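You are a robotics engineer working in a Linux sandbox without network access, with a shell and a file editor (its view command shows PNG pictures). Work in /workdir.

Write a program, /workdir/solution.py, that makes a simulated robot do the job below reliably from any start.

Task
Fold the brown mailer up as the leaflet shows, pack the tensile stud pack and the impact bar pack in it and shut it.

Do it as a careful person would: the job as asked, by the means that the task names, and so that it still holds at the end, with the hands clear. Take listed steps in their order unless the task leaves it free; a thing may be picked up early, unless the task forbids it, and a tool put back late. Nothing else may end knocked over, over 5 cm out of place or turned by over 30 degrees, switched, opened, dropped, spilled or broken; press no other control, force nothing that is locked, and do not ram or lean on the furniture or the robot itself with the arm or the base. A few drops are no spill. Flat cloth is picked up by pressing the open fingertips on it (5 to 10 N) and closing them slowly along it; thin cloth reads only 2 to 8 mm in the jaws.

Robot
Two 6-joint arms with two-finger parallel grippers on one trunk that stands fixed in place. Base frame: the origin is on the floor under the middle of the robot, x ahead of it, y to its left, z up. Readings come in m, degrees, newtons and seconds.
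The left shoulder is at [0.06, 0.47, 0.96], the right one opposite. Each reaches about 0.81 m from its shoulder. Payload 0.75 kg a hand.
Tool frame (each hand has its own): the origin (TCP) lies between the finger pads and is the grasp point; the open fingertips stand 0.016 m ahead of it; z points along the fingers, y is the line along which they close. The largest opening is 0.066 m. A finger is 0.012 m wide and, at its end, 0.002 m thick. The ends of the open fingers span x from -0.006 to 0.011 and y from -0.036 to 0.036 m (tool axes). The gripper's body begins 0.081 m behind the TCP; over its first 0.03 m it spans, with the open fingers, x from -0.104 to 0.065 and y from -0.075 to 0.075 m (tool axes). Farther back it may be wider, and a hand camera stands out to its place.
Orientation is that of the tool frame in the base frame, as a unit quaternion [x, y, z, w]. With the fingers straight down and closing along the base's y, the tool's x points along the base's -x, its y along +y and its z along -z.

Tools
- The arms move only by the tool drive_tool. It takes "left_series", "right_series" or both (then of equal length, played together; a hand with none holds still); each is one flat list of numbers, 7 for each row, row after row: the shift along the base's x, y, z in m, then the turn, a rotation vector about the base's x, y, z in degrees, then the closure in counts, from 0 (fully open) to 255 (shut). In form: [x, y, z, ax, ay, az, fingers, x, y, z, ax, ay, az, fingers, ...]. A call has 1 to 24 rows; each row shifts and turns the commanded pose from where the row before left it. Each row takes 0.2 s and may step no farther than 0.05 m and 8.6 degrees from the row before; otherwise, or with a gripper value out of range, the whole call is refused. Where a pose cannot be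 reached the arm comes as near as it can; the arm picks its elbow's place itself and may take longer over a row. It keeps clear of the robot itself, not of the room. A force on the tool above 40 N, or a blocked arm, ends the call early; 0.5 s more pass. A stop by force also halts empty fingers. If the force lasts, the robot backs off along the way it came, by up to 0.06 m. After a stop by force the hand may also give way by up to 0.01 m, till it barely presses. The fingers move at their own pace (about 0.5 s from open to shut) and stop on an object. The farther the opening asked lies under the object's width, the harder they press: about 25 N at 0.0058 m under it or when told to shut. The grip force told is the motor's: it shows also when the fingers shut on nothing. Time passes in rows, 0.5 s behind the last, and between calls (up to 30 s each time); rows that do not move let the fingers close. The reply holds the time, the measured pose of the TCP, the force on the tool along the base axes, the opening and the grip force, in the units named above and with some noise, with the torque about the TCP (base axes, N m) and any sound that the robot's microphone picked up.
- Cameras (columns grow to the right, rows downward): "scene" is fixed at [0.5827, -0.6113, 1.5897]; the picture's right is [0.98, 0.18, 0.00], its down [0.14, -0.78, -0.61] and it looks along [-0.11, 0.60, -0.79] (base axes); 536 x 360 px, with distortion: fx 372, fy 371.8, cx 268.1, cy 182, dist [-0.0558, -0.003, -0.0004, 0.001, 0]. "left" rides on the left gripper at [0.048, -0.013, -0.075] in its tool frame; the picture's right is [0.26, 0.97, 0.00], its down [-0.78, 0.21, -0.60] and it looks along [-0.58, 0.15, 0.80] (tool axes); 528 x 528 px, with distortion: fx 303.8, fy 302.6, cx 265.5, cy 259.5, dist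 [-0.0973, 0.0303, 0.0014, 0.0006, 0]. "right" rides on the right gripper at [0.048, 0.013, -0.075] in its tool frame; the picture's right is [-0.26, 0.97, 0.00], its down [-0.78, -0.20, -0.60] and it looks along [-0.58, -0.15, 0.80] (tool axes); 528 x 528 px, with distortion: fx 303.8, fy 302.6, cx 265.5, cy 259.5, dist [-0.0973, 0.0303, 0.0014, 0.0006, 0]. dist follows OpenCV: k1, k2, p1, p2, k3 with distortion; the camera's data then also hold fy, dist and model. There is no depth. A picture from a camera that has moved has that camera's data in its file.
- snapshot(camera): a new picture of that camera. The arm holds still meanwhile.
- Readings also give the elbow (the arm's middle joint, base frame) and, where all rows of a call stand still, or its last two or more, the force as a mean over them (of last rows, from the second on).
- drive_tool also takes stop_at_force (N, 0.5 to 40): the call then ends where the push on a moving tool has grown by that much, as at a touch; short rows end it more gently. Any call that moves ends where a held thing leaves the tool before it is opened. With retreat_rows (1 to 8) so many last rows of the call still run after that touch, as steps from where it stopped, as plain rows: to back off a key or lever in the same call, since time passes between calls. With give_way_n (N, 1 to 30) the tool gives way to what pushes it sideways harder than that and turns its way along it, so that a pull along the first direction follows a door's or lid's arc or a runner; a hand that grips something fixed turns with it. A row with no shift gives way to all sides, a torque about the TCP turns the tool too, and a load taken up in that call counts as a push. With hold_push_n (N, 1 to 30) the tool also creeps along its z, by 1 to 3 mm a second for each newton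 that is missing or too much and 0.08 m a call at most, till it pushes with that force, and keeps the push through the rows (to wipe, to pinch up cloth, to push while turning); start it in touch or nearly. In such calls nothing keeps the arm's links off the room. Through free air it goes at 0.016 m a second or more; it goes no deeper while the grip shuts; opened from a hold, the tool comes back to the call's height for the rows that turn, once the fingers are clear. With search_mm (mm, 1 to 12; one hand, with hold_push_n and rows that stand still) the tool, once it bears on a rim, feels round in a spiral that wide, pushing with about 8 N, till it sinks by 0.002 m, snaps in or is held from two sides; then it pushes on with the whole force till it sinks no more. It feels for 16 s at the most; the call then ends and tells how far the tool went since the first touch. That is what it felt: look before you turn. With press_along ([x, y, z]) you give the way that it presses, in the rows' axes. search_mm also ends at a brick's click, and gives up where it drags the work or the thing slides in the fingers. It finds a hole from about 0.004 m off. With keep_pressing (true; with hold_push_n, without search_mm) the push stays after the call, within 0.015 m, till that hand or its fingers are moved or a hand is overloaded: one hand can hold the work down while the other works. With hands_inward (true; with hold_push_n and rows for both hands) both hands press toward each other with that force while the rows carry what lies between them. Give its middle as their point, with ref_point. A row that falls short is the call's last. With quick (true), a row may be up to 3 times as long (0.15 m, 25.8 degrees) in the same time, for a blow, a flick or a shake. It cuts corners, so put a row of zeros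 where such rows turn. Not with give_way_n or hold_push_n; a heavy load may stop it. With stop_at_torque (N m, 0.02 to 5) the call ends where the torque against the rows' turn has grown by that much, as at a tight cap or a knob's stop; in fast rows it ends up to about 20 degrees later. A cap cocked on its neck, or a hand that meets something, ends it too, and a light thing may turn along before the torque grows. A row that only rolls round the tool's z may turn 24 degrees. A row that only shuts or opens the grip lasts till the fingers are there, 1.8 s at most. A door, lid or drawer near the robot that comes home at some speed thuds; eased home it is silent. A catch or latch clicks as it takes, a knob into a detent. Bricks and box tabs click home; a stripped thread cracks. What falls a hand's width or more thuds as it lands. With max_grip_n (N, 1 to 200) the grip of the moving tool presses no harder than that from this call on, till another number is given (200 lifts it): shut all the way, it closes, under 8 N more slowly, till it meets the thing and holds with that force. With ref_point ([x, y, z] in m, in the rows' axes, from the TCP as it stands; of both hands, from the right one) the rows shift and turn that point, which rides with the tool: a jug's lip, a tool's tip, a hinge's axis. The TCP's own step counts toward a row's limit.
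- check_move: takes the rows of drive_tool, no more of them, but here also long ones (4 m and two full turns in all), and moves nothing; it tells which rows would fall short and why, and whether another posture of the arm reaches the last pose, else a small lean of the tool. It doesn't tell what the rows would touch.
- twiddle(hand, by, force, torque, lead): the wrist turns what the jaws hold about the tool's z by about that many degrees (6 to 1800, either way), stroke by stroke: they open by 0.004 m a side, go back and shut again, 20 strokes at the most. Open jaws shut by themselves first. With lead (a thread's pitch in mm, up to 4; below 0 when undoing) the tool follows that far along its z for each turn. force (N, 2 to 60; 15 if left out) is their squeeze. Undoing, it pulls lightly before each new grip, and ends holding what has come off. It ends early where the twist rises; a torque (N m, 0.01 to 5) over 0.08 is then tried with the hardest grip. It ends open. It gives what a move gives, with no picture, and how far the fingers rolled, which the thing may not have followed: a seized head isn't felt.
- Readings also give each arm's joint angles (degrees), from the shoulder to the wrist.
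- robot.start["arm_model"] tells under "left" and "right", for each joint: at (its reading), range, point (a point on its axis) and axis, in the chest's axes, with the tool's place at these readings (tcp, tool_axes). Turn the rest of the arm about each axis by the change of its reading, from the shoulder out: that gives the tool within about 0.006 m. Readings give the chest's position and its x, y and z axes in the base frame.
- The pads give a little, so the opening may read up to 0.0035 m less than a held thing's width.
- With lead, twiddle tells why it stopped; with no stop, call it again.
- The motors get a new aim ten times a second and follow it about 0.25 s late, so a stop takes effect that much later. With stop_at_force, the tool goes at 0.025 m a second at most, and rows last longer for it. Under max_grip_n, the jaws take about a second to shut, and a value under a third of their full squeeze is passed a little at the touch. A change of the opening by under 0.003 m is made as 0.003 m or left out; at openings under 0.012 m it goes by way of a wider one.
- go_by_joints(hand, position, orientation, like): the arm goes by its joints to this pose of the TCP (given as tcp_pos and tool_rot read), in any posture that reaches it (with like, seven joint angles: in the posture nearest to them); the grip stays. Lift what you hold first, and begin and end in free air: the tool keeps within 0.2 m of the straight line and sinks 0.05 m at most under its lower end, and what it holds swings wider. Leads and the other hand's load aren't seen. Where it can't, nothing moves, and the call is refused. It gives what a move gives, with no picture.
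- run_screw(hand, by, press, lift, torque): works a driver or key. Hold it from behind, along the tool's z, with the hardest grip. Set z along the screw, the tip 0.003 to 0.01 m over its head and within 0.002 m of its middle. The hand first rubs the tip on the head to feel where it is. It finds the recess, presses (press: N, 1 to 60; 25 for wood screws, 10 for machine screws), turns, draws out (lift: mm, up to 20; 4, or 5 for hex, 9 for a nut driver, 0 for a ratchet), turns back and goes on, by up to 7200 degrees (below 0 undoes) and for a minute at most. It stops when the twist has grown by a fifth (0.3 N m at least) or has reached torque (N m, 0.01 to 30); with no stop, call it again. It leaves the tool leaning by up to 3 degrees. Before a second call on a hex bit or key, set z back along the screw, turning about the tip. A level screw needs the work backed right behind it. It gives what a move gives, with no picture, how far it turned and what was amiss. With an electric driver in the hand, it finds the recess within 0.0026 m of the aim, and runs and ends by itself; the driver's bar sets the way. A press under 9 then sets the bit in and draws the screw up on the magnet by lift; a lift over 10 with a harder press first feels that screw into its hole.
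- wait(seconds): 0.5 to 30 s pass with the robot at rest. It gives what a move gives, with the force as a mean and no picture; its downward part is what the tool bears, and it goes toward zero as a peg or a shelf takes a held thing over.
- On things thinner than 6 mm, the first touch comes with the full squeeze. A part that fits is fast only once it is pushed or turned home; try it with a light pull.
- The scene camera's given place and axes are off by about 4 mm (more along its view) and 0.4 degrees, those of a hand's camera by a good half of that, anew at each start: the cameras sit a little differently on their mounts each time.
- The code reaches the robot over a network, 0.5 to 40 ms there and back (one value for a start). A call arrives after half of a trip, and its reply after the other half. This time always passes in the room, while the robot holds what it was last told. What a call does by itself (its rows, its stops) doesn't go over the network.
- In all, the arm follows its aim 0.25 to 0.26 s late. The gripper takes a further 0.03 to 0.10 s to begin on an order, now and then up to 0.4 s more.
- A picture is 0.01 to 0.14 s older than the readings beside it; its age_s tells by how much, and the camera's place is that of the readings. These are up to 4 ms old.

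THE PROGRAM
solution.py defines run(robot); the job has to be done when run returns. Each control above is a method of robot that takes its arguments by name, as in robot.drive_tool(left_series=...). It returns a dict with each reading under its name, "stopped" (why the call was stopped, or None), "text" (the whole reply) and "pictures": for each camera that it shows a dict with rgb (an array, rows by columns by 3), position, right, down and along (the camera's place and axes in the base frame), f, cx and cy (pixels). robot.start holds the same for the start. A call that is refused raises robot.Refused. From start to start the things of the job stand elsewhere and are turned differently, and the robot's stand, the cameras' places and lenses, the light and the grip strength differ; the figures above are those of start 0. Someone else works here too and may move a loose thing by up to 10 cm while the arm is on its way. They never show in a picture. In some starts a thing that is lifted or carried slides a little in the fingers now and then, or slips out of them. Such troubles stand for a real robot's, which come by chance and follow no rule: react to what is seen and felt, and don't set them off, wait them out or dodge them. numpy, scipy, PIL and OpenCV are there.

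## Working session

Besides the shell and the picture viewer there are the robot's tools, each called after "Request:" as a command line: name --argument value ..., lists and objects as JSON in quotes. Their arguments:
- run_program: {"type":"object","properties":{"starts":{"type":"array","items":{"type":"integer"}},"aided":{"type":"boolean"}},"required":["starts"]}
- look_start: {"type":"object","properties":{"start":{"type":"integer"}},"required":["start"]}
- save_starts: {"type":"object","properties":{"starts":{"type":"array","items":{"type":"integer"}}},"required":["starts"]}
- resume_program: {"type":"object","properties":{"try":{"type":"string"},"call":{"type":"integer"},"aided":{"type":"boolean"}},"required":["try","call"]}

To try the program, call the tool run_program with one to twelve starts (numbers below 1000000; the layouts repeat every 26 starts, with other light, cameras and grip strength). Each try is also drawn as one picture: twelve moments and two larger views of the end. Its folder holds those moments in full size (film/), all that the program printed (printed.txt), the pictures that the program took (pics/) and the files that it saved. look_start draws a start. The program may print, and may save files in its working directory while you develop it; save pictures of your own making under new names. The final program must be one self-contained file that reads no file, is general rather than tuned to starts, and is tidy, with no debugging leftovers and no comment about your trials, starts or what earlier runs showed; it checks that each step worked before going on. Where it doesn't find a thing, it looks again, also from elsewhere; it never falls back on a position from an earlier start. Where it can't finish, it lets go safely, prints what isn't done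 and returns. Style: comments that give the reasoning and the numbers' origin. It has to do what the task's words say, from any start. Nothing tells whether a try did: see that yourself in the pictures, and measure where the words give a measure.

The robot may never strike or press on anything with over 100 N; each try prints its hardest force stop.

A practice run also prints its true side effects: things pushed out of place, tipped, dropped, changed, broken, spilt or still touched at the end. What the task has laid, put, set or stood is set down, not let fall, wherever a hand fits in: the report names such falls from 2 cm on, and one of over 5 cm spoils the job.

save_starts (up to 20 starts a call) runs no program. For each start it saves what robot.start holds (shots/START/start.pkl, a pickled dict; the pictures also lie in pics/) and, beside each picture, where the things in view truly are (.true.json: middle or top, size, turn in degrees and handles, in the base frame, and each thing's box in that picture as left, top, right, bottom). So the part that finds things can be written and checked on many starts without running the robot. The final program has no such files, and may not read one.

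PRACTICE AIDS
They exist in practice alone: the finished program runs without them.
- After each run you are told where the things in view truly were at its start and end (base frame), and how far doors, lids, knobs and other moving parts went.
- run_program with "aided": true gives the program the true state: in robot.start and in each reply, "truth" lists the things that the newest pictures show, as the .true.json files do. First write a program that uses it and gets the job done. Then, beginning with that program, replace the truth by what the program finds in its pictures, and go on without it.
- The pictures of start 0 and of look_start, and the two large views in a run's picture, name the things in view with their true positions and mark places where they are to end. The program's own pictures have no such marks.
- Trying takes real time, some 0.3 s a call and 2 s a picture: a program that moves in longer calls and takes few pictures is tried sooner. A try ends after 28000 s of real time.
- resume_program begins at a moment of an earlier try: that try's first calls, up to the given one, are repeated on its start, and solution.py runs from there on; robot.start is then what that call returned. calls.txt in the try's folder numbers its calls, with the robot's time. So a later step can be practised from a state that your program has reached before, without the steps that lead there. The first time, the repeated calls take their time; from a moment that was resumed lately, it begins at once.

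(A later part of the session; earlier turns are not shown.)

Request:
run_program --starts '[278,304,232,219,208,209,210,214,215,216,217,218]'

```text
start 278: the program ran to its end; ended at 2206 s after 1083 calls; force stops 1, the hardest at 40 N; side effects: none; picture: runs/117_start278/film.png
truly, at the start (base frame, m): brown mailer middle [0.246, 0.156, 0.741], turned -45.0 degrees; tensile stud pack middle [0.561, -0.071, 0.756], turned -127.0 degrees; brown mailer inside top [0.249, 0.159, 0.743], turned -45.0 degrees; impact bar pack middle [0.484, -0.013, 0.756], turned -127.0 degrees; brown mailer right lid wing middle [0.451, 0.209, 0.741], turned to 0.0 degrees (shut 90.0, open 0.0); brown mailer lid middle [0.373, 0.284, 0.741], turned to -0.0 degrees (shut 90.0, open 0.0); brown mailer back wall middle [0.31, 0.221, 0.741], turned to -0.0 degrees (shut 90.0, open 0.0); brown mailer right back ear middle [0.396, 0.134, 0.741], turned to 0.0 degrees (shut 90.0, open 0.0); brown mailer right front ear middle [0.27, 0.006, 0.741], turned to -0.0 degrees (shut 90.0, open 0.0); brown mailer tuck flap middle [0.434, 0.345, 0.741], turned to -0.0 degrees (shut 90.0, open 0.0); brown mailer right outer wall middle [0.337, 0.066, 0.741], turned to 0.0 degrees (shut 90.0, open 0.0); brown mailer left lid wing middle [0.297, 0.362, 0.741], turned to 0.0 degrees (shut 90.0, open 0.0); brown mailer right inner wall middle [0.383, 0.02, 0.741], turned to 0.0 degrees (shut 90.0, open 0.0); brown mailer right wall top middle [0.36, 0.043, 0.741], turned to 0.0 degrees (shut 90.0, open 0.0); brown mailer left back ear middle [0.222, 0.306, 0.741], turned to 0.0 degrees (shut 90.0, open 0.0); brown mailer front wall middle [0.182, 0.092, 0.741], turned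 to 0.0 degrees (shut 90.0, open 0.0)
truly, at the end (base frame, m): brown mailer left wall top middle [0.351, 0.155, 0.801], turned to 80.3 degrees (shut 90.0, open 0.0); brown mailer left outer wall middle [0.351, 0.158, 0.771], turned to 89.6 degrees (shut 90.0, open 0.0); brown mailer left lid wing middle [0.351, 0.147, 0.776], turned to 89.0 degrees (shut 90.0, open 0.0); brown mailer left inner wall middle [0.351, 0.151, 0.773], turned to 98.9 degrees (shut 90.0, open 0.0); brown mailer lid middle [0.352, 0.06, 0.798], turned to 90.9 degrees (shut 90.0, open 0.0); brown mailer front wall middle [0.29, 0.059, 0.771], turned to 89.1 degrees (shut 90.0, open 0.0); brown mailer tuck flap middle [0.293, 0.059, 0.77], turned to 88.6 degrees (shut 90.0, open 0.0); brown mailer right wall top middle [0.353, -0.035, 0.801], turned to 81.3 degrees (shut 90.0, open 0.0); brown mailer back wall middle [0.413, 0.06, 0.771], turned to 91.3 degrees (shut 90.0, open 0.0); mailer leaflet middle [0.573, 0.489, 0.873], turned -33.0 degrees; brown mailer right outer wall middle [0.353, -0.039, 0.771], turned to 89.6 degrees (shut 90.0, open 0.0); brown mailer right inner wall middle [0.353, -0.032, 0.773], turned to 98.0 degrees (shut 90.0, open 0.0); brown mailer right lid wing middle [0.353, -0.028, 0.776], turned to 89.0 degrees (shut 90.0, open 0.0); dispatch board middle [0.544, -0.058, 0.744], turned -126.0 degrees
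truly, parts that move: brown mailer right lid wing turns from 90 (shut) to 0 (open) degrees: 0 at the start, 0 to 92.2 on the way, 89 at the end; brown mailer lid turns from 90 (shut) to 0 (open) degrees: -0 at the start, -59 to 91 on the way, 90.9 at the end; brown mailer back wall turns from 90 (shut) to 0 (open) degrees: -0 at the start, -0 to 141.8 on the way, 91.3 at the end; brown mailer right back ear turns from 90 (shut) to 0 (open) degrees: 0 at the start, -14.7 to 151.9 on the way, 89.6 at the end; brown mailer right front ear turns from 90 (shut) to 0 (open) degrees: -0 at the start, -27.9 to 161.6 on the way, 89.5 at the end; brown mailer tuck flap turns from 90 (shut) to 0 (open) degrees: -0 at the start, -0 to 120.5 on the way, 88.6 at the end; brown mailer right outer wall turns from 90 (shut) to 0 (open) degrees: 0 at the start, 0 to 90.1 on the way, 89.6 at the end; brown mailer left lid wing turns from 90 (shut) to 0 (open) degrees: 0 at the start, -3.3 to 92.1 on the way, 89 at the end
The mailer is folded, packed and shut.

start 304: the program ran to its end; ended at 1760 s after 905 calls; force stops 0; side effects: none; picture: runs/117_start304/film.png
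truly, at the start (base frame, m): brown mailer middle [0.246, 0.156, 0.741], turned -45.0 degrees; tensile stud pack middle [0.561, -0.071, 0.756], turned -127.0 degrees; brown mailer inside top [0.249, 0.159, 0.743], turned -45.0 degrees; impact bar pack middle [0.484, -0.013, 0.756], turned -127.0 degrees; brown mailer back wall middle [0.31, 0.221, 0.741], turned to -0.0 degrees (shut 90.0, open 0.0); brown mailer lid middle [0.373, 0.284, 0.741], turned to -0.0 degrees (shut 90.0, open 0.0); brown mailer right lid wing middle [0.451, 0.208, 0.741], turned to 0.0 degrees (shut 90.0, open 0.0); brown mailer right back ear middle [0.396, 0.134, 0.741], turned to 0.0 degrees (shut 90.0, open 0.0); brown mailer tuck flap middle [0.434, 0.345, 0.741], turned to -0.0 degrees (shut 90.0, open 0.0); brown mailer left lid wing middle [0.297, 0.362, 0.741], turned to 0.0 degrees (shut 90.0, open 0.0); brown mailer left back ear middle [0.223, 0.306, 0.741], turned to 0.0 degrees (shut 90.0, open 0.0); brown mailer right outer wall middle [0.337, 0.066, 0.741], turned to 0.0 degrees (shut 90.0, open 0.0); brown mailer right wall top middle [0.36, 0.043, 0.741], turned to 0.0 degrees (shut 90.0, open 0.0); brown mailer left outer wall middle [0.155, 0.246, 0.741], turned to 0.0 degrees (shut 90.0, open 0.0); brown mailer right inner wall middle [0.383, 0.02, 0.741], turned to 0.0 degrees (shut 90.0, open 0.0); brown mailer front wall middle [0.182, 0.091, 0.741], turned to 0.0 degrees (shut 90.0, open 0.0)
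truly, at the end (base frame, m): brown mailer left wall top middle [0.347, 0.159, 0.801], turned to 80.4 degrees (shut 90.0, open 0.0); brown mailer left outer wall middle [0.347, 0.163, 0.771], turned to 89.6 degrees (shut 90.0, open 0.0); brown mailer left lid wing middle [0.348, 0.152, 0.776], turned to 89.0 degrees (shut 90.0, open 0.0); brown mailer left inner wall middle [0.347, 0.156, 0.773], turned to 98.8 degrees (shut 90.0, open 0.0); brown mailer lid middle [0.353, 0.064, 0.798], turned to 90.9 degrees (shut 90.0, open 0.0); brown mailer front wall middle [0.29, 0.061, 0.771], turned to 89.1 degrees (shut 90.0, open 0.0); brown mailer tuck flap middle [0.293, 0.061, 0.77], turned to 88.6 degrees (shut 90.0, open 0.0); brown mailer back wall middle [0.413, 0.067, 0.771], turned to 91.3 degrees (shut 90.0, open 0.0); brown mailer right wall top middle [0.357, -0.031, 0.801], turned to 80.6 degrees (shut 90.0, open 0.0); mailer leaflet middle [0.574, 0.489, 0.873], turned -33.0 degrees; brown mailer right outer wall middle [0.357, -0.034, 0.771], turned to 89.6 degrees (shut 90.0, open 0.0); brown mailer right inner wall middle [0.357, -0.027, 0.773], turned to 98.6 degrees (shut 90.0, open 0.0); dispatch board middle [0.566, -0.057, 0.744], turned -131.0 degrees
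truly, parts that move: brown mailer back wall turns from 90 (shut) to 0 (open) degrees: -0 at the start, -0 to 146.6 on the way, 91.3 at the end; brown mailer lid turns from 90 (shut) to 0 (open) degrees: -0 at the start, -43.3 to 91 on the way, 90.9 at the end; brown mailer right lid wing turns from 90 (shut) to 0 (open) degrees: 0 at the start, -1.6 to 91.4 on the way, 88.9 at the end; brown mailer right back ear turns from 90 (shut) to 0 (open) degrees: 0 at the start, -27.9 to 152.6 on the way, 89.6 at the end; brown mailer tuck flap turns from 90 (shut) to 0 (open) degrees: -0 at the start, -0 to 122.1 on the way, 88.6 at the end; brown mailer left lid wing turns from 90 (shut) to 0 (open) degrees: 0 at the start, -36.7 to 89 on the way, 89 at the end; brown mailer left back ear turns from 90 (shut) to 0 (open) degrees: 0 at the start, -33.2 to 149 on the way, 89.6 at the end; brown mailer right outer wall turns from 90 (shut) to 0 (open) degrees: 0 at the start, -1.4 to 90.4 on the way, 89.6 at the end
The mailer is folded, packed and shut.

start 232: the program ran to its end; ended at 1895 s after 994 calls; force stops 0; side effects: none; picture: runs/117_start232/film.png
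truly, at the start (base frame, m): brown mailer middle [0.301, 0.231, 0.741], turned -28.0 degrees; tensile stud pack middle [0.555, 0.028, 0.756], turned -26.0 degrees; brown mailer inside top [0.303, 0.234, 0.743], turned -28.0 degrees; impact bar pack middle [0.512, -0.058, 0.756], turned -26.0 degrees; brown mailer lid middle [0.386, 0.39, 0.741], turned to -0.0 degrees (shut 90.0, open 0.0); brown mailer back wall middle [0.344, 0.311, 0.741], turned to -0.0 degrees (shut 90.0, open 0.0); brown mailer left lid wing middle [0.291, 0.442, 0.741], turned to 0.0 degrees (shut 90.0, open 0.0); brown mailer tuck flap middle [0.426, 0.466, 0.741], turned to -0.0 degrees (shut 90.0, open 0.0); brown mailer left back ear middle [0.235, 0.367, 0.741], turned to 0.0 degrees (shut 90.0, open 0.0); brown mailer right lid wing middle [0.483, 0.34, 0.741], turned to 0.0 degrees (shut 90.0, open 0.0); brown mailer right back ear middle [0.451, 0.253, 0.741], turned to 0.0 degrees (shut 90.0, open 0.0); brown mailer left outer wall middle [0.188, 0.291, 0.741], turned to 0.0 degrees (shut 90.0, open 0.0); brown mailer left wall top middle [0.159, 0.306, 0.741], turned to 0.0 degrees (shut 90.0, open 0.0); brown mailer right outer wall middle [0.414, 0.171, 0.741], turned to 0.0 degrees (shut 90.0, open 0.0); brown mailer left inner wall middle [0.131, 0.322, 0.741], turned to 0.0 degrees (shut 90.0, open 0.0); brown mailer right wall top middle [0.443, 0.155, 0.741], turned to 0.0 degrees (shut 90.0, open 0.0)
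truly, at the end (base frame, m): brown mailer left wall top middle [0.326, 0.13, 0.801], turned to 80.3 degrees (shut 90.0, open 0.0); brown mailer left outer wall middle [0.325, 0.133, 0.771], turned to 89.6 degrees (shut 90.0, open 0.0); brown mailer left lid wing middle [0.328, 0.123, 0.776], turned to 89.0 degrees (shut 90.0, open 0.0); brown mailer left inner wall middle [0.327, 0.127, 0.773], turned to 98.9 degrees (shut 90.0, open 0.0); brown mailer right wall top middle [0.378, -0.053, 0.801], turned to 80.4 degrees (shut 90.0, open 0.0); brown mailer lid middle [0.352, 0.039, 0.798], turned to 90.9 degrees (shut 90.0, open 0.0); brown mailer right outer wall middle [0.379, -0.056, 0.771], turned to 89.6 degrees (shut 90.0, open 0.0); brown mailer right lid wing middle [0.375, -0.045, 0.776], turned to 89.0 degrees (shut 90.0, open 0.0); brown mailer right inner wall middle [0.377, -0.049, 0.773], turned to 98.8 degrees (shut 90.0, open 0.0); brown mailer back wall middle [0.41, 0.055, 0.771], turned to 91.3 degrees (shut 90.0, open 0.0); brown mailer front wall middle [0.292, 0.022, 0.771], turned to 89.1 degrees (shut 90.0, open 0.0)
truly, parts that move: brown mailer lid turns from 90 (shut) to 0 (open) degrees: -0 at the start, -40.1 to 90.9 on the way, 90.9 at the end; brown mailer back wall turns from 90 (shut) to 0 (open) degrees: -0 at the start, -0 to 146.3 on the way, 91.3 at the end; brown mailer left lid wing turns from 90 (shut) to 0 (open) degrees: 0 at the start, 0 to 92 on the way, 89 at the end; brown mailer tuck flap turns from 90 (shut) to 0 (open) degrees: -0 at the start, -0.2 to 127.3 on the way, 88.7 at the end; brown mailer left back ear turns from 90 (shut) to 0 (open) degrees: 0 at the start, -27.9 to 152.3 on the way, 89.6 at the end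; brown mailer right lid wing turns from 90 (shut) to 0 (open) degrees: 0 at the start, -1.5 to 92.7 on the way, 89 at the end; brown mailer right back ear turns from 90 (shut) to 0 (open) degrees: 0 at the start, -27.9 to 150.1 on the way, 89.6 at the end; brown mailer left outer wall turns from 90 (shut) to 0 (open) degrees: 0 at the start, 0 to 90.5 on the way, 89.6 at the end
The mailer is folded, packed and shut.

start 219: the program ran to its end; ended at 1609 s after 820 calls; force stops 0; side effects: none; picture: runs/117_start219/film.png
truly, at the start (base frame, m): brown mailer middle [0.355, 0.146, 0.741], turned -78.0 degrees; tensile stud pack middle [0.649, -0.082, 0.756], turned -69.0 degrees; brown mailer inside top [0.359, 0.147, 0.743], turned -78.0 degrees; impact bar pack middle [0.559, -0.116, 0.756], turned -69.0 degrees; brown mailer front wall middle [0.267, 0.127, 0.741], turned to 0.0 degrees (shut 90.0, open 0.0); brown mailer back wall middle [0.444, 0.166, 0.741], turned to -0.0 degrees (shut 90.0, open 0.0); brown mailer left outer wall middle [0.328, 0.271, 0.741], turned to 0.0 degrees (shut 90.0, open 0.0); brown mailer left front ear middle [0.241, 0.246, 0.741], turned to -0.0 degrees (shut 90.0, open 0.0); brown mailer right outer wall middle [0.383, 0.021, 0.741], turned to 0.0 degrees (shut 90.0, open 0.0); brown mailer right front ear middle [0.294, 0.008, 0.741], turned to -0.0 degrees (shut 90.0, open 0.0); brown mailer left wall top middle [0.321, 0.303, 0.741], turned to 0.0 degrees (shut 90.0, open 0.0); brown mailer right wall top middle [0.39, -0.011, 0.741], turned to 0.0 degrees (shut 90.0, open 0.0); brown mailer left back ear middle [0.417, 0.285, 0.741], turned to 0.0 degrees (shut 90.0, open 0.0); brown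 mailer right back ear middle [0.469, 0.046, 0.741], turned to 0.0 degrees (shut 90.0, open 0.0); brown mailer left inner wall middle [0.314, 0.335, 0.741], turned to 0.0 degrees (shut 90.0, open 0.0); brown mailer right inner wall middle [0.397, -0.042, 0.741], turned to 0.0 degrees (shut 90.0, open 0.0)
truly, at the end (base frame, m): brown mailer left wall top middle [0.366, 0.152, 0.801], turned to 81.1 degrees (shut 90.0, open 0.0); brown mailer left outer wall middle [0.365, 0.156, 0.771], turned to 89.6 degrees (shut 90.0, open 0.0); brown mailer left lid wing middle [0.367, 0.144, 0.776], turned to 89.0 degrees (shut 90.0, open 0.0); brown mailer left inner wall middle [0.366, 0.148, 0.773], turned to 98.1 degrees (shut 90.0, open 0.0); brown mailer lid middle [0.378, 0.058, 0.798], turned to 90.9 degrees (shut 90.0, open 0.0); brown mailer right wall top middle [0.39, -0.037, 0.801], turned to 80.5 degrees (shut 90.0, open 0.0); brown mailer front wall middle [0.316, 0.05, 0.771], turned to 89.1 degrees (shut 90.0, open 0.0); brown mailer tuck flap middle [0.319, 0.05, 0.77], turned to 88.6 degrees (shut 90.0, open 0.0); brown mailer back wall middle [0.438, 0.066, 0.771], turned to 91.3 degrees (shut 90.0, open 0.0); brown mailer right outer wall middle [0.39, -0.04, 0.771], turned to 89.6 degrees (shut 90.0, open 0.0); brown mailer right inner wall middle [0.389, -0.033, 0.773], turned to 98.7 degrees (shut 90.0, open 0.0); dispatch board middle [0.604, -0.099, 0.744], turned -69.0 degrees; mailer leaflet middle [0.66, 0.533, 0.873], turned -40.0 degrees
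truly, parts that move: brown mailer front wall turns from 90 (shut) to 0 (open) degrees: 0 at the start, -0.2 to 145.7 on the way, 89.1 at the end; brown mailer back wall turns from 90 (shut) to 0 (open) degrees: -0 at the start, -0 to 147.2 on the way, 91.3 at the end; brown mailer left outer wall turns from 90 (shut) to 0 (open) degrees: 0 at the start, 0 to 90.3 on the way, 89.6 at the end; brown mailer left front ear turns from 90 (shut) to 0 (open) degrees: -0 at the start, -25.6 to 152.6 on the way, 89.5 at the end; brown mailer right outer wall turns from 90 (shut) to 0 (open) degrees: 0 at the start, 0 to 90.4 on the way, 89.6 at the end; brown mailer right front ear turns from 90 (shut) to 0 (open) degrees: -0 at the start, -25.6 to 146.8 on the way, 89.5 at the end; brown mailer left wall top turns from 90 (shut) to 0 (open) degrees: 0 at the start, 0 to 98.2 on the way, 81.1 at the end; brown mailer right wall top turns from 90 (shut) to 0 (open) degrees: 0 at the start, -1.1 to 98.5 on the way, 80.5 at the end
The mailer is folded, packed and shut.

start 208: the program ran to its end; ended at 1434 s after 735 calls; force stops 0; side effects: none; picture: runs/117_start208/film.png
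truly, at the start (base frame, m): brown mailer middle [0.348, 0.115, 0.741], turned -66.0 degrees; tensile stud pack middle [0.628, -0.234, 0.756], turned 173.0 degrees; brown mailer inside top [0.351, 0.117, 0.743], turned -66.0 degrees; impact bar pack middle [0.639, -0.139, 0.756], turned 173.0 degrees; brown mailer back wall middle [0.431, 0.152, 0.741], turned to -0.0 degrees (shut 90.0, open 0.0); brown mailer left back ear middle [0.38, 0.263, 0.741], turned to 0.0 degrees (shut 90.0, open 0.0); brown mailer left outer wall middle [0.296, 0.232, 0.741], turned to 0.0 degrees (shut 90.0, open 0.0); brown mailer lid middle [0.513, 0.188, 0.741], turned to -0.0 degrees (shut 90.0, open 0.0); brown mailer left wall top middle [0.283, 0.262, 0.741], turned to 0.0 degrees (shut 90.0, open 0.0); brown mailer front wall middle [0.265, 0.079, 0.741], turned to 0.0 degrees (shut 90.0, open 0.0); brown mailer left lid wing middle [0.47, 0.288, 0.741], turned to 0.0 degrees (shut 90.0, open 0.0); brown mailer right back ear middle [0.479, 0.04, 0.741], turned to 0.0 degrees (shut 90.0, open 0.0); brown mailer right outer wall middle [0.399, -0.002, 0.741], turned to 0.0 degrees (shut 90.0, open 0.0); brown mailer left front ear middle [0.216, 0.191, 0.741], turned to -0.0 degrees (shut 90.0, open 0.0); brown mailer left inner wall middle [0.27, 0.292, 0.741], turned to 0.0 degrees (shut 90.0, open 0.0); brown mailer right lid wing middle [0.558, 0.089, 0.741], turned to 0.0 degrees (shut 90.0, open 0.0)
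truly, at the end (base frame, m): brown mailer left wall top middle [0.347, 0.139, 0.801], turned to 80.3 degrees (shut 90.0, open 0.0); brown mailer left outer wall middle [0.346, 0.142, 0.771], turned to 89.6 degrees (shut 90.0, open 0.0); brown mailer left lid wing middle [0.348, 0.131, 0.776], turned to 89.0 degrees (shut 90.0, open 0.0); brown mailer left inner wall middle [0.347, 0.135, 0.773], turned to 98.9 degrees (shut 90.0, open 0.0); brown mailer right wall top middle [0.37, -0.05, 0.801], turned to 81.2 degrees (shut 90.0, open 0.0); brown mailer lid middle [0.358, 0.045, 0.798], turned to 91.0 degrees (shut 90.0, open 0.0); brown mailer right outer wall middle [0.37, -0.053, 0.771], turned to 89.6 degrees (shut 90.0, open 0.0); brown mailer right inner wall middle [0.369, -0.046, 0.773], turned to 98.1 degrees (shut 90.0, open 0.0); brown mailer back wall middle [0.419, 0.052, 0.771], turned to 91.3 degrees (shut 90.0, open 0.0); brown mailer front wall middle [0.297, 0.037, 0.771], turned to 89.2 degrees (shut 90.0, open 0.0); dispatch board middle [0.634, -0.186, 0.744], turned 173.0 degrees; mailer leaflet middle [0.716, 0.39, 0.873], turned -34.0 degrees
truly, parts that move: brown mailer back wall turns from 90 (shut) to 0 (open) degrees: -0 at the start, -0 to 146.4 on the way, 91.3 at the end; brown mailer left back ear turns from 90 (shut) to 0 (open) degrees: 0 at the start, -27.4 to 152.5 on the way, 89.6 at the end; brown mailer left outer wall turns from 90 (shut) to 0 (open) degrees: 0 at the start, 0 to 90.4 on the way, 89.6 at the end; brown mailer lid turns from 90 (shut) to 0 (open) degrees: -0 at the start, -44.1 to 91 on the way, 91 at the end; brown mailer left wall top turns from 90 (shut) to 0 (open) degrees: 0 at the start, 0 to 98.3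 on the way, 80.3 at the end; brown mailer front wall turns from 90 (shut) to 0 (open) degrees: 0 at the start, 0 to 146.5 on the way, 89.2 at the end; brown mailer left lid wing turns from 90 (shut) to 0 (open) degrees: 0 at the start, 0 to 92 on the way, 89 at the end; brown mailer right back ear turns from 90 (shut) to 0 (open) degrees: 0 at the start, -27.4 to 148 on the way, 89.6 at the end
The mailer is folded, packed and shut.

start 209: the program ran to its end; ended at 1599 s after 810 calls; force stops 0; side effects: none; picture: runs/117_start209/film.png
truly, at the start (base frame, m): brown mailer middle [0.301, 0.149, 0.741], turned -55.0 degrees; tensile stud pack middle [0.538, -0.149, 0.756], turned 150.0 degrees; brown mailer inside top [0.304, 0.151, 0.743], turned -55.0 degrees; impact bar pack middle [0.586, -0.066, 0.756], turned 150.0 degrees; brown mailer back wall middle [0.375, 0.202, 0.741], turned to -0.0 degrees (shut 90.0, open 0.0); brown mailer lid middle [0.448, 0.253, 0.741], turned to -0.0 degrees (shut 90.0, open 0.0); brown mailer right back ear middle [0.444, 0.101, 0.741], turned to 0.0 degrees (shut 90.0, open 0.0); brown mailer right lid wing middle [0.512, 0.165, 0.741], turned to 0.0 degrees (shut 90.0, open 0.0); brown mailer right outer wall middle [0.375, 0.045, 0.741], turned to 0.0 degrees (shut 90.0, open 0.0); brown mailer left back ear middle [0.303, 0.301, 0.741], turned to 0.0 degrees (shut 90.0, open 0.0); brown mailer left lid wing middle [0.386, 0.343, 0.741], turned to 0.0 degrees (shut 90.0, open 0.0); brown mailer right wall top middle [0.394, 0.018, 0.741], turned to 0.0 degrees (shut 90.0, open 0.0); brown mailer left outer wall middle [0.227, 0.254, 0.741], turned to 0.0 degrees (shut 90.0, open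 0.0); brown mailer front wall middle [0.227, 0.097, 0.741], turned to 0.0 degrees (shut 90.0, open 0.0); brown mailer tuck flap middle [0.518, 0.303, 0.741], turned to -0.0 degrees (shut 90.0, open 0.0); brown mailer right inner wall middle [0.412, -0.009, 0.741], turned to 0.0 degrees (shut 90.0, open 0.0)
truly, at the end (base frame, m): brown mailer left wall top middle [0.367, 0.156, 0.801], turned to 80.1 degrees (shut 90.0, open 0.0); brown mailer left outer wall middle [0.367, 0.159, 0.771], turned to 89.6 degrees (shut 90.0, open 0.0); brown mailer left lid wing middle [0.367, 0.148, 0.776], turned to 89.0 degrees (shut 90.0, open 0.0); brown mailer left inner wall middle [0.367, 0.152, 0.773], turned to 99.2 degrees (shut 90.0, open 0.0); brown mailer lid middle [0.374, 0.061, 0.798], turned to 90.9 degrees (shut 90.0, open 0.0); brown mailer right wall top middle [0.381, -0.034, 0.801], turned to 80.1 degrees (shut 90.0, open 0.0); brown mailer front wall middle [0.312, 0.056, 0.771], turned to 89.1 degrees (shut 90.0, open 0.0); brown mailer back wall middle [0.435, 0.065, 0.771], turned to 91.3 degrees (shut 90.0, open 0.0); brown mailer right outer wall middle [0.381, -0.038, 0.771], turned to 89.6 degrees (shut 90.0, open 0.0); brown mailer right inner wall middle [0.381, -0.031, 0.773], turned to 99.1 degrees (shut 90.0, open 0.0); mailer leaflet middle [0.62, 0.477, 0.873], turned -41.0 degrees; dispatch board middle [0.562, -0.107, 0.744], turned 150.0 degrees
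truly, parts that move: brown mailer back wall turns from 90 (shut) to 0 (open) degrees: -0 at the start, -0 to 145.8 on the way, 91.3 at the end; brown mailer lid turns from 90 (shut) to 0 (open) degrees: -0 at the start, -41.1 to 91 on the way, 90.9 at the end; brown mailer right back ear turns from 90 (shut) to 0 (open) degrees: 0 at the start, -26.3 to 151.7 on the way, 89.6 at the end; brown mailer right lid wing turns from 90 (shut) to 0 (open) degrees: 0 at the start, -7.3 to 92.8 on the way, 89 at the end; brown mailer right outer wall turns from 90 (shut) to 0 (open) degrees: 0 at the start, 0 to 90.9 on the way, 89.6 at the end; brown mailer left back ear turns from 90 (shut) to 0 (open) degrees: 0 at the start, -26.3 to 154 on the way, 89.6 at the end; brown mailer left lid wing turns from 90 (shut) to 0 (open) degrees: 0 at the start, 0 to 91.7 on the way, 89 at the end; brown mailer right wall top turns from 90 (shut) to 0 (open) degrees: 0 at the start, 0 to 98.1 on the way, 80.1 at the end
The mailer is folded, packed and shut.

start 210: the program ran to its end; ended at 1608 s after 803 calls; force stops 0; side effects: none; picture: runs/117_start210/film.png
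truly, at the start (base frame, m): brown mailer middle [0.339, 0.1, 0.741], turned -67.0 degrees; tensile stud pack middle [0.54, -0.181, 0.756], turned 138.0 degrees; brown mailer inside top [0.342, 0.101, 0.743], turned -67.0 degrees; impact bar pack middle [0.604, -0.11, 0.756], turned 138.0 degrees; brown mailer back wall middle [0.423, 0.135, 0.741], turned to -0.0 degrees (shut 90.0, open 0.0); brown mailer front wall middle [0.255, 0.065, 0.741], turned to 0.0 degrees (shut 90.0, open 0.0); brown mailer left outer wall middle [0.289, 0.218, 0.741], turned to 0.0 degrees (shut 90.0, open 0.0); brown mailer left back ear middle [0.374, 0.247, 0.741], turned to 0.0 degrees (shut 90.0, open 0.0); brown mailer left front ear middle [0.209, 0.178, 0.741], turned to -0.0 degrees (shut 90.0, open 0.0); brown mailer left wall top middle [0.276, 0.248, 0.741], turned to 0.0 degrees (shut 90.0, open 0.0); brown mailer right outer wall middle [0.388, -0.018, 0.741], turned to 0.0 degrees (shut 90.0, open 0.0); brown mailer right back ear middle [0.469, 0.022, 0.741], turned to 0.0 degrees (shut 90.0, open 0.0); brown mailer left inner wall middle [0.264, 0.278, 0.741], turned to 0.0 degrees (shut 90.0, open 0.0); brown mailer right front ear middle [0.303, -0.048, 0.741], turned to -0.0 degrees (shut 90.0, open 0.0); brown mailer lid middle [0.505, 0.169, 0.741], turned to -0.0 degrees (shut 90.0, open 0.0); brown mailer right wall top middle [0.401, -0.049, 0.741], turned to 0.0 degrees (shut 90.0, open 0.0)
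truly, at the end (base frame, m): brown mailer left wall top middle [0.358, 0.167, 0.801], turned to 80.6 degrees (shut 90.0, open 0.0); brown mailer left outer wall middle [0.357, 0.17, 0.771], turned to 89.6 degrees (shut 90.0, open 0.0); brown mailer left lid wing middle [0.358, 0.159, 0.776], turned to 88.9 degrees (shut 90.0, open 0.0); brown mailer left inner wall middle [0.358, 0.163, 0.773], turned to 98.7 degrees (shut 90.0, open 0.0); brown mailer lid middle [0.367, 0.072, 0.798], turned to 91.0 degrees (shut 90.0, open 0.0); brown mailer front wall middle [0.305, 0.066, 0.771], turned to 89.2 degrees (shut 90.0, open 0.0); brown mailer tuck flap middle [0.308, 0.067, 0.77], turned to 88.6 degrees (shut 90.0, open 0.0); brown mailer back wall middle [0.427, 0.078, 0.771], turned to 91.2 degrees (shut 90.0, open 0.0); brown mailer right wall top middle [0.375, -0.023, 0.801], turned to 80.4 degrees (shut 90.0, open 0.0); brown mailer right outer wall middle [0.375, -0.026, 0.771], turned to 89.6 degrees (shut 90.0, open 0.0); mailer leaflet middle [0.619, 0.448, 0.873], turned -40.0 degrees; brown mailer right inner wall middle [0.375, -0.019, 0.773], turned to 98.9 degrees (shut 90.0, open 0.0); dispatch board middle [0.572, -0.145, 0.744], turned 138.0 degrees
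truly, parts that move: brown mailer back wall turns from 90 (shut) to 0 (open) degrees: -0 at the start, -0 to 147.1 on the way, 91.2 at the end; brown mailer front wall turns from 90 (shut) to 0 (open) degrees: 0 at the start, -0.1 to 144.4 on the way, 89.2 at the end; brown mailer left outer wall turns from 90 (shut) to 0 (open) degrees: 0 at the start, 0 to 90.3 on the way, 89.6 at the end; brown mailer left back ear turns from 90 (shut) to 0 (open) degrees: 0 at the start, -28.5 to 154.4 on the way, 89.6 at the end; brown mailer left front ear turns from 90 (shut) to 0 (open) degrees: -0 at the start, -21.4 to 154.5 on the way, 89.5 at the end; brown mailer left wall top turns from 90 (shut) to 0 (open) degrees: 0 at the start, 0 to 98.2 on the way, 80.6 at the end; brown mailer right outer wall turns from 90 (shut) to 0 (open) degrees: 0 at the start, 0 to 90.4 on the way, 89.6 at the end; brown mailer right back ear turns from 90 (shut) to 0 (open) degrees: 0 at the start, -28.5 to 148.9 on the way, 89.6 at the end
The mailer is folded, packed and shut.

start 214: the program ran to its end; ended at 1595 s after 814 calls; force stops 0; side effects: none; picture: runs/117_start214/film.png
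truly, at the start (base frame, m): brown mailer middle [0.348, 0.091, 0.741], turned -61.0 degrees; tensile stud pack middle [0.665, -0.106, 0.756], turned -123.0 degrees; brown mailer inside top [0.351, 0.093, 0.743], turned -61.0 degrees; impact bar pack middle [0.584, -0.054, 0.756], turned -123.0 degrees; brown mailer left outer wall middle [0.286, 0.203, 0.741], turned to 0.0 degrees (shut 90.0, open 0.0); brown mailer back wall middle [0.428, 0.135, 0.741], turned to -0.0 degrees (shut 90.0, open 0.0); brown mailer front wall middle [0.268, 0.047, 0.741], turned to 0.0 degrees (shut 90.0, open 0.0); brown mailer left wall top middle [0.27, 0.231, 0.741], turned to 0.0 degrees (shut 90.0, open 0.0); brown mailer left back ear middle [0.367, 0.241, 0.741], turned to 0.0 degrees (shut 90.0, open 0.0); brown mailer left front ear middle [0.21, 0.154, 0.741], turned to -0.0 degrees (shut 90.0, open 0.0); brown mailer left inner wall middle [0.254, 0.26, 0.741], turned to 0.0 degrees (shut 90.0, open 0.0); brown mailer right outer wall middle [0.41, -0.021, 0.741], turned to 0.0 degrees (shut 90.0, open 0.0); brown mailer lid middle [0.506, 0.178, 0.741], turned to -0.0 degrees (shut 90.0, open 0.0); brown mailer left lid wing middle [0.454, 0.274, 0.741], turned to 0.0 degrees (shut 90.0, open 0.0); brown mailer right back ear middle [0.486, 0.027, 0.741], turned to 0.0 degrees (shut 90.0, open 0.0); brown mailer right front ear middle [0.329, -0.06, 0.741], turned to -0.0 degrees (shut 90.0, open 0.0)
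truly, at the end (base frame, m): brown mailer left wall top middle [0.369, 0.165, 0.801], turned to 80.5 degrees (shut 90.0, open 0.0); brown mailer left outer wall middle [0.369, 0.168, 0.771], turned to 89.6 degrees (shut 90.0, open 0.0); brown mailer left lid wing middle [0.37, 0.157, 0.776], turned to 88.9 degrees (shut 90.0, open 0.0); brown mailer left inner wall middle [0.37, 0.161, 0.773], turned to 98.8 degrees (shut 90.0, open 0.0); brown mailer lid middle [0.38, 0.071, 0.798], turned to 91.0 degrees (shut 90.0, open 0.0); brown mailer front wall middle [0.318, 0.064, 0.771], turned to 89.2 degrees (shut 90.0, open 0.0); brown mailer tuck flap middle [0.321, 0.064, 0.77], turned to 88.6 degrees (shut 90.0, open 0.0); brown mailer back wall middle [0.44, 0.077, 0.771], turned to 91.3 degrees (shut 90.0, open 0.0); brown mailer right wall top middle [0.391, -0.024, 0.801], turned to 81.0 degrees (shut 90.0, open 0.0); brown mailer right outer wall middle [0.391, -0.027, 0.771], turned to 89.6 degrees (shut 90.0, open 0.0); brown mailer right inner wall middle [0.39, -0.02, 0.773], turned to 98.3 degrees (shut 90.0, open 0.0); mailer leaflet middle [0.648, 0.442, 0.873], turned -62.0 degrees
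truly, parts that move: brown mailer left outer wall turns from 90 (shut) to 0 (open) degrees: 0 at the start, 0 to 90 on the way, 89.6 at the end; brown mailer back wall turns from 90 (shut) to 0 (open) degrees: -0 at the start, -0 to 145.2 on the way, 91.3 at the end; brown mailer front wall turns from 90 (shut) to 0 (open) degrees: 0 at the start, 0 to 145.5 on the way, 89.2 at the end; brown mailer left wall top turns from 90 (shut) to 0 (open) degrees: 0 at the start, -0.9 to 98.2 on the way, 80.5 at the end; brown mailer left back ear turns from 90 (shut) to 0 (open) degrees: 0 at the start, -24.7 to 155 on the way, 89.6 at the end; brown mailer left front ear turns from 90 (shut) to 0 (open) degrees: -0 at the start, -24.7 to 154.8 on the way, 89.5 at the end; brown mailer left inner wall turns from 90 (shut) to 0 (open) degrees: 0 at the start, 0 to 107.8 on the way, 98.8 at the end; brown mailer right outer wall turns from 90 (shut) to 0 (open) degrees: 0 at the start, 0 to 90.4 on the way, 89.6 at the end
The mailer is folded, packed and shut.

start 215: the program ran to its end; ended at 1712 s after 847 calls; force stops 0; side effects: none; picture: runs/117_start215/film.png
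truly, at the start (base frame, m): brown mailer middle [0.298, 0.138, 0.741], turned -23.0 degrees; tensile stud pack middle [0.596, -0.137, 0.756], turned -166.0 degrees; brown mailer inside top [0.299, 0.142, 0.743], turned -23.0 degrees; impact bar pack middle [0.573, -0.044, 0.756], turned -166.0 degrees; brown mailer back wall middle [0.333, 0.222, 0.741], turned to -0.0 degrees (shut 90.0, open 0.0); brown mailer right back ear middle [0.445, 0.173, 0.741], turned to 0.0 degrees (shut 90.0, open 0.0); brown mailer lid middle [0.368, 0.304, 0.741], turned to -0.0 degrees (shut 90.0, open 0.0); brown mailer right lid wing middle [0.469, 0.263, 0.741], turned to 0.0 degrees (shut 90.0, open 0.0); brown mailer right outer wall middle [0.416, 0.088, 0.741], turned to 0.0 degrees (shut 90.0, open 0.0); brown mailer left back ear middle [0.22, 0.268, 0.741], turned to 0.0 degrees (shut 90.0, open 0.0); brown mailer right wall top middle [0.446, 0.075, 0.741], turned to 0.0 degrees (shut 90.0, open 0.0); brown mailer left lid wing middle [0.268, 0.348, 0.741], turned to 0.0 degrees (shut 90.0, open 0.0); brown mailer tuck flap middle [0.401, 0.383, 0.741], turned to -0.0 degrees (shut 90.0, open 0.0); brown mailer right inner wall middle [0.476, 0.063, 0.741], turned to 0.0 degrees (shut 90.0, open 0.0); brown mailer left outer wall middle [0.18, 0.188, 0.741], turned to 0.0 degrees (shut 90.0, open 0.0); brown mailer front wall middle [0.262, 0.054, 0.741], turned to 0.0 degrees (shut 90.0, open 0.0)
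truly, at the end (base frame, m): brown mailer left wall top middle [0.358, 0.167, 0.801], turned to 80.0 degrees (shut 90.0, open 0.0); brown mailer left outer wall middle [0.358, 0.171, 0.771], turned to 89.6 degrees (shut 90.0, open 0.0); brown mailer left lid wing middle [0.359, 0.159, 0.776], turned to 89.0 degrees (shut 90.0, open 0.0); brown mailer left inner wall middle [0.359, 0.163, 0.773], turned to 99.2 degrees (shut 90.0, open 0.0); brown mailer lid middle [0.368, 0.072, 0.798], turned to 91.0 degrees (shut 90.0, open 0.0); brown mailer front wall middle [0.306, 0.067, 0.771], turned to 89.2 degrees (shut 90.0, open 0.0); brown mailer tuck flap middle [0.309, 0.067, 0.77], turned to 88.6 degrees (shut 90.0, open 0.0); brown mailer back wall middle [0.428, 0.078, 0.771], turned to 91.3 degrees (shut 90.0, open 0.0); brown mailer right wall top middle [0.376, -0.022, 0.801], turned to 80.2 degrees (shut 90.0, open 0.0); mailer leaflet middle [0.57, 0.499, 0.873], turned -34.0 degrees; brown mailer right outer wall middle [0.377, -0.026, 0.771], turned to 89.6 degrees (shut 90.0, open 0.0); brown mailer right inner wall middle [0.376, -0.019, 0.773], turned to 99.0 degrees (shut 90.0, open 0.0); dispatch board middle [0.584, -0.09, 0.744], turned -166.0 degrees
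truly, parts that move: brown mailer back wall turns from 90 (shut) to 0 (open) degrees: -0 at the start, -0 to 146.8 on the way, 91.3 at the end; brown mailer right back ear turns from 90 (shut) to 0 (open) degrees: 0 at the start, -13.1 to 149.2 on the way, 89.6 at the end; brown mailer lid turns from 90 (shut) to 0 (open) degrees: -0 at the start, -43.6 to 91 on the way, 91 at the end; brown mailer right lid wing turns from 90 (shut) to 0 (open) degrees: 0 at the start, -0.5 to 92.2 on the way, 89 at the end; brown mailer right outer wall turns from 90 (shut) to 0 (open) degrees: 0 at the start, 0 to 90.5 on the way, 89.6 at the end; brown mailer left back ear turns from 90 (shut) to 0 (open) degrees: 0 at the start, -27.9 to 153.3 on the way, 89.6 at the end; brown mailer right wall top turns from 90 (shut) to 0 (open) degrees: 0 at the start, 0 to 98.2 on the way, 80.2 at the end; brown mailer left lid wing turns from 90 (shut) to 0 (open) degrees: 0 at the start, -0.7 to 91.7 on the way, 89 at the end
The mailer is folded, packed and shut.

start 216: the program ran to its end; ended at 1555 s after 787 calls; force stops 0; side effects: none; picture: runs/117_start216/film.png
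truly, at the start (base frame, m): brown mailer middle [0.317, 0.075, 0.741], turned -27.0 degrees; tensile stud pack middle [0.583, -0.206, 0.756], turned 89.0 degrees; brown mailer inside top [0.319, 0.079, 0.743], turned -27.0 degrees; impact bar pack middle [0.679, -0.208, 0.756], turned 89.0 degrees; brown mailer back wall middle [0.359, 0.156, 0.741], turned to -0.0 degrees (shut 90.0, open 0.0); brown mailer lid middle [0.4, 0.236, 0.741], turned to -0.0 degrees (shut 90.0, open 0.0); brown mailer right back ear middle [0.467, 0.099, 0.741], turned to 0.0 degrees (shut 90.0, open 0.0); brown mailer right lid wing middle [0.497, 0.187, 0.741], turned to 0.0 degrees (shut 90.0, open 0.0); brown mailer left back ear middle [0.25, 0.211, 0.741], turned to 0.0 degrees (shut 90.0, open 0.0); brown mailer left lid wing middle [0.304, 0.287, 0.741], turned to 0.0 degrees (shut 90.0, open 0.0); brown mailer tuck flap middle [0.439, 0.312, 0.741], turned to -0.0 degrees (shut 90.0, open 0.0); brown mailer right outer wall middle [0.431, 0.017, 0.741], turned to 0.0 degrees (shut 90.0, open 0.0); brown mailer left outer wall middle [0.203, 0.134, 0.741], turned to 0.0 degrees (shut 90.0, open 0.0); brown mailer right wall top middle [0.46, 0.001, 0.741], turned to 0.0 degrees (shut 90.0, open 0.0); brown mailer front wall middle [0.275, -0.005, 0.741], turned to 0.0 degrees (shut 90.0, open 0.0); brown mailer left wall top middle [0.174, 0.149, 0.741], turned to 0.0 degrees (shut 90.0, open 0.0)
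truly, at the end (base frame, m): brown mailer left wall top middle [0.365, 0.141, 0.801], turned to 80.5 degrees (shut 90.0, open 0.0); brown mailer left outer wall middle [0.365, 0.145, 0.771], turned to 89.6 degrees (shut 90.0, open 0.0); brown mailer left lid wing middle [0.366, 0.133, 0.776], turned to 89.0 degrees (shut 90.0, open 0.0); brown mailer left inner wall middle [0.366, 0.137, 0.773], turned to 98.7 degrees (shut 90.0, open 0.0); brown mailer lid middle [0.378, 0.047, 0.798], turned to 91.0 degrees (shut 90.0, open 0.0); brown mailer right wall top middle [0.39, -0.048, 0.801], turned to 80.3 degrees (shut 90.0, open 0.0); brown mailer right outer wall middle [0.39, -0.051, 0.771], turned to 89.6 degrees (shut 90.0, open 0.0); brown mailer front wall middle [0.316, 0.039, 0.771], turned to 89.2 degrees (shut 90.0, open 0.0); brown mailer tuck flap middle [0.319, 0.039, 0.77], turned to 88.6 degrees (shut 90.0, open 0.0); brown mailer right inner wall middle [0.389, -0.044, 0.773], turned to 98.9 degrees (shut 90.0, open 0.0); brown mailer back wall middle [0.438, 0.055, 0.771], turned to 91.2 degrees (shut 90.0, open 0.0); mailer leaflet middle [0.642, 0.376, 0.873], turned -55.0 degrees; dispatch board middle [0.632, -0.205, 0.744], turned 89.0 degrees
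truly, parts that move: brown mailer back wall turns from 90 (shut) to 0 (open) degrees: -0 at the start, -0 to 146.9 on the way, 91.2 at the end; brown mailer lid turns from 90 (shut) to 0 (open) degrees: -0 at the start, -45.9 to 91 on the way, 91 at the end; brown mailer right back ear turns from 90 (shut) to 0 (open) degrees: 0 at the start, -27.9 to 150.7 on the way, 89.6 at the end; brown mailer right lid wing turns from 90 (shut) to 0 (open) degrees: 0 at the start, 0 to 93 on the way, 89 at the end; brown mailer left back ear turns from 90 (shut) to 0 (open) degrees: 0 at the start, -27.9 to 151.4 on the way, 89.6 at the end; brown mailer left lid wing turns from 90 (shut) to 0 (open) degrees: 0 at the start, 0 to 91.3 on the way, 89 at the end; brown mailer tuck flap turns from 90 (shut) to 0 (open) degrees: -0 at the start, -0.5 to 129.5 on the way, 88.6 at the end; brown mailer right outer wall turns from 90 (shut) to 0 (open) degrees: 0 at the start, 0 to 90.3 on the way, 89.6 at the end
The mailer is folded, packed and shut.

start 217: the program ran to its end; ended at 1564 s after 807 calls; force stops 0; side effects: none; picture: runs/117_start217/film.png
truly, at the start (base frame, m): brown mailer middle [0.37, 0.032, 0.741], turned -33.0 degrees; tensile stud pack middle [0.682, -0.182, 0.756], turned -24.0 degrees; brown mailer inside top [0.372, 0.035, 0.743], turned -33.0 degrees; impact bar pack middle [0.644, -0.27, 0.756], turned -24.0 degrees; brown mailer right front ear middle [0.424, -0.11, 0.741], turned to -0.0 degrees (shut 90.0, open 0.0); brown mailer right inner wall middle [0.532, -0.073, 0.741], turned to 0.0 degrees (shut 90.0, open 0.0); brown mailer left outer wall middle [0.263, 0.101, 0.741], turned to 0.0 degrees (shut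 90.0, open 0.0); brown mailer right wall top middle [0.505, -0.055, 0.741], turned to 0.0 degrees (shut 90.0, open 0.0); brown mailer left wall top middle [0.235, 0.119, 0.741], turned to 0.0 degrees (shut 90.0, open 0.0); brown mailer left front ear middle [0.219, 0.023, 0.741], turned to -0.0 degrees (shut 90.0, open 0.0); brown mailer right outer wall middle [0.478, -0.038, 0.741], turned to 0.0 degrees (shut 90.0, open 0.0); dispatch board middle [0.663, -0.226, 0.744], turned -24.0 degrees; brown mailer left inner wall middle [0.208, 0.137, 0.741], turned to 0.0 degrees (shut 90.0, open 0.0); brown mailer front wall middle [0.321, -0.044, 0.741], turned to 0.0 degrees (shut 90.0, open 0.0); brown mailer left back ear middle [0.316, 0.174, 0.741], turned to 0.0 degrees (shut 90.0, open 0.0); brown mailer back wall middle [0.42, 0.108, 0.741], turned to -0.0 degrees (shut 90.0, open 0.0)
truly, at the end (base frame, m): brown mailer left wall top middle [0.376, 0.138, 0.801], turned to 81.1 degrees (shut 90.0, open 0.0); brown mailer left outer wall middle [0.376, 0.141, 0.771], turned to 89.6 degrees (shut 90.0, open 0.0); brown mailer left lid wing middle [0.377, 0.13, 0.776], turned to 89.0 degrees (shut 90.0, open 0.0); brown mailer left inner wall middle [0.377, 0.134, 0.773], turned to 98.1 degrees (shut 90.0, open 0.0); brown mailer right wall top middle [0.398, -0.051, 0.801], turned to 83.4 degrees (shut 90.0, open 0.0); brown mailer lid middle [0.387, 0.043, 0.798], turned to 91.0 degrees (shut 90.0, open 0.0); brown mailer right outer wall middle [0.398, -0.055, 0.771], turned to 89.6 degrees (shut 90.0, open 0.0); brown mailer right lid wing middle [0.397, -0.044, 0.776], turned to 88.9 degrees (shut 90.0, open 0.0); brown mailer right inner wall middle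 [0.397, -0.048, 0.772], turned to 95.9 degrees (shut 90.0, open 0.0); brown mailer front wall middle [0.326, 0.036, 0.771], turned to 89.2 degrees (shut 90.0, open 0.0); brown mailer tuck flap middle [0.329, 0.037, 0.77], turned to 88.6 degrees (shut 90.0, open 0.0); brown mailer back wall middle [0.448, 0.05, 0.771], turned to 91.2 degrees (shut 90.0, open 0.0); dispatch board middle [0.664, -0.225, 0.744], turned -24.0 degrees
truly, parts that move: brown mailer right front ear turns from 90 (shut) to 0 (open) degrees: -0 at the start, -25.3 to 146.3 on the way, 89.5 at the end; brown mailer right inner wall turns from 90 (shut) to 0 (open) degrees: 0 at the start, 0 to 109.6 on the way, 95.9 at the end; brown mailer left outer wall turns from 90 (shut) to 0 (open) degrees: 0 at the start, 0 to 90.4 on the way, 89.6 at the end; brown mailer right wall top turns from 90 (shut) to 0 (open) degrees: 0 at the start, 0 to 98.1 on the way, 83.4 at the end; brown mailer left wall top turns from 90 (shut) to 0 (open) degrees: 0 at the start, -0.1 to 98.3 on the way, 81.1 at the end; brown mailer left front ear turns from 90 (shut) to 0 (open) degrees: -0 at the start, -25.3 to 151.6 on the way, 89.5 at the end; brown mailer right outer wall turns from 90 (shut) to 0 (open) degrees: 0 at the start, 0 to 90.7 on the way, 89.6 at the end; brown mailer left inner wall turns from 90 (shut) to 0 (open) degrees: 0 at the start, -0.2 to 101 on the way, 98.1 at the end
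The mailer is folded, packed and shut.

start 218: the program ran to its end; ended at 1446 s after 751 calls; force stops 0; side effects: none; picture: runs/117_start218/film.png
truly, at the start (base frame, m): brown mailer middle [0.34, 0.02, 0.741], turned -8.0 degrees; tensile stud pack middle [0.594, -0.153, 0.756], turned 65.0 degrees; brown mailer inside top [0.34, 0.024, 0.743], turned -8.0 degrees; impact bar pack middle [0.681, -0.193, 0.756], turned 65.0 degrees; brown mailer back wall middle [0.352, 0.111, 0.741], turned to -0.0 degrees (shut 90.0, open 0.0); brown mailer lid middle [0.364, 0.199, 0.741], turned to -0.0 degrees (shut 90.0, open 0.0); brown mailer right lid wing middle [0.472, 0.186, 0.741], turned to 0.0 degrees (shut 90.0, open 0.0); brown mailer right back ear middle [0.473, 0.093, 0.741], turned to 0.0 degrees (shut 90.0, open 0.0); brown mailer tuck flap middle [0.375, 0.284, 0.741], turned to -0.0 degrees (shut 90.0, open 0.0); brown mailer left lid wing middle [0.256, 0.215, 0.741], turned to 0.0 degrees (shut 90.0, open 0.0); brown mailer right outer wall middle [0.466, 0.003, 0.741], turned to 0.0 degrees (shut 90.0, open 0.0); brown mailer left back ear middle [0.23, 0.126, 0.741], turned to 0.0 degrees (shut 90.0, open 0.0); brown mailer right wall top middle [0.499, -0.001, 0.741], turned to 0.0 degrees (shut 90.0, open 0.0); brown mailer right inner wall middle [0.531, -0.006, 0.741], turned to 0.0 degrees (shut 90.0, open 0.0); brown mailer left outer wall middle [0.213, 0.038, 0.741], turned to 0.0 degrees (shut 90.0, open 0.0); brown mailer front wall middle [0.327, -0.07, 0.741], turned to 0.0 degrees (shut 90.0, open 0.0)
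truly, at the end (base frame, m): brown mailer left wall top middle [0.355, 0.131, 0.801], turned to 80.5 degrees (shut 90.0, open 0.0); brown mailer left outer wall middle [0.355, 0.135, 0.771], turned to 89.6 degrees (shut 90.0, open 0.0); brown mailer left lid wing middle [0.356, 0.124, 0.776], turned to 89.0 degrees (shut 90.0, open 0.0); brown mailer right wall top middle [0.376, -0.058, 0.801], turned to 80.7 degrees (shut 90.0, open 0.0); brown mailer right outer wall middle [0.377, -0.061, 0.771], turned to 89.6 degrees (shut 90.0, open 0.0); brown mailer lid middle [0.366, 0.037, 0.798], turned to 91.0 degrees (shut 90.0, open 0.0); brown mailer right inner wall middle [0.376, -0.054, 0.773], turned to 98.5 degrees (shut 90.0, open 0.0); brown mailer right lid wing middle [0.375, -0.05, 0.776], turned to 89.0 degrees (shut 90.0, open 0.0); brown mailer front wall middle [0.304, 0.03, 0.771], turned to 89.2 degrees (shut 90.0, open 0.0); brown mailer back wall middle [0.426, 0.043, 0.771], turned to 91.2 degrees (shut 90.0, open 0.0); mailer leaflet middle [0.707, 0.352, 0.873], turned -61.0 degrees; dispatch board middle [0.638, -0.173, 0.744], turned 65.0 degrees
truly, parts that move: brown mailer back wall turns from 90 (shut) to 0 (open) degrees: -0 at the start, -0 to 147.2 on the way, 91.2 at the end; brown mailer lid turns from 90 (shut) to 0 (open) degrees: -0 at the start, -41.3 to 91 on the way, 91 at the end; brown mailer right lid wing turns from 90 (shut) to 0 (open) degrees: 0 at the start, -0.1 to 92 on the way, 89 at the end; brown mailer right back ear turns from 90 (shut) to 0 (open) degrees: 0 at the start, -12.4 to 147.5 on the way, 89.6 at the end; brown mailer tuck flap turns from 90 (shut) to 0 (open) degrees: -0 at the start, -0 to 122.3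 on the way, 88.6 at the end; brown mailer left lid wing turns from 90 (shut) to 0 (open) degrees: 0 at the start, -1 to 92.8 on the way, 89 at the end; brown mailer right outer wall turns from 90 (shut) to 0 (open) degrees: 0 at the start, 0 to 90.4 on the way, 89.6 at the end; brown mailer left back ear turns from 90 (shut) to 0 (open) degrees: 0 at the start, -28.2 to 150.7 on the way, 89.6 at the end
The mailer is folded, packed and shut.
```

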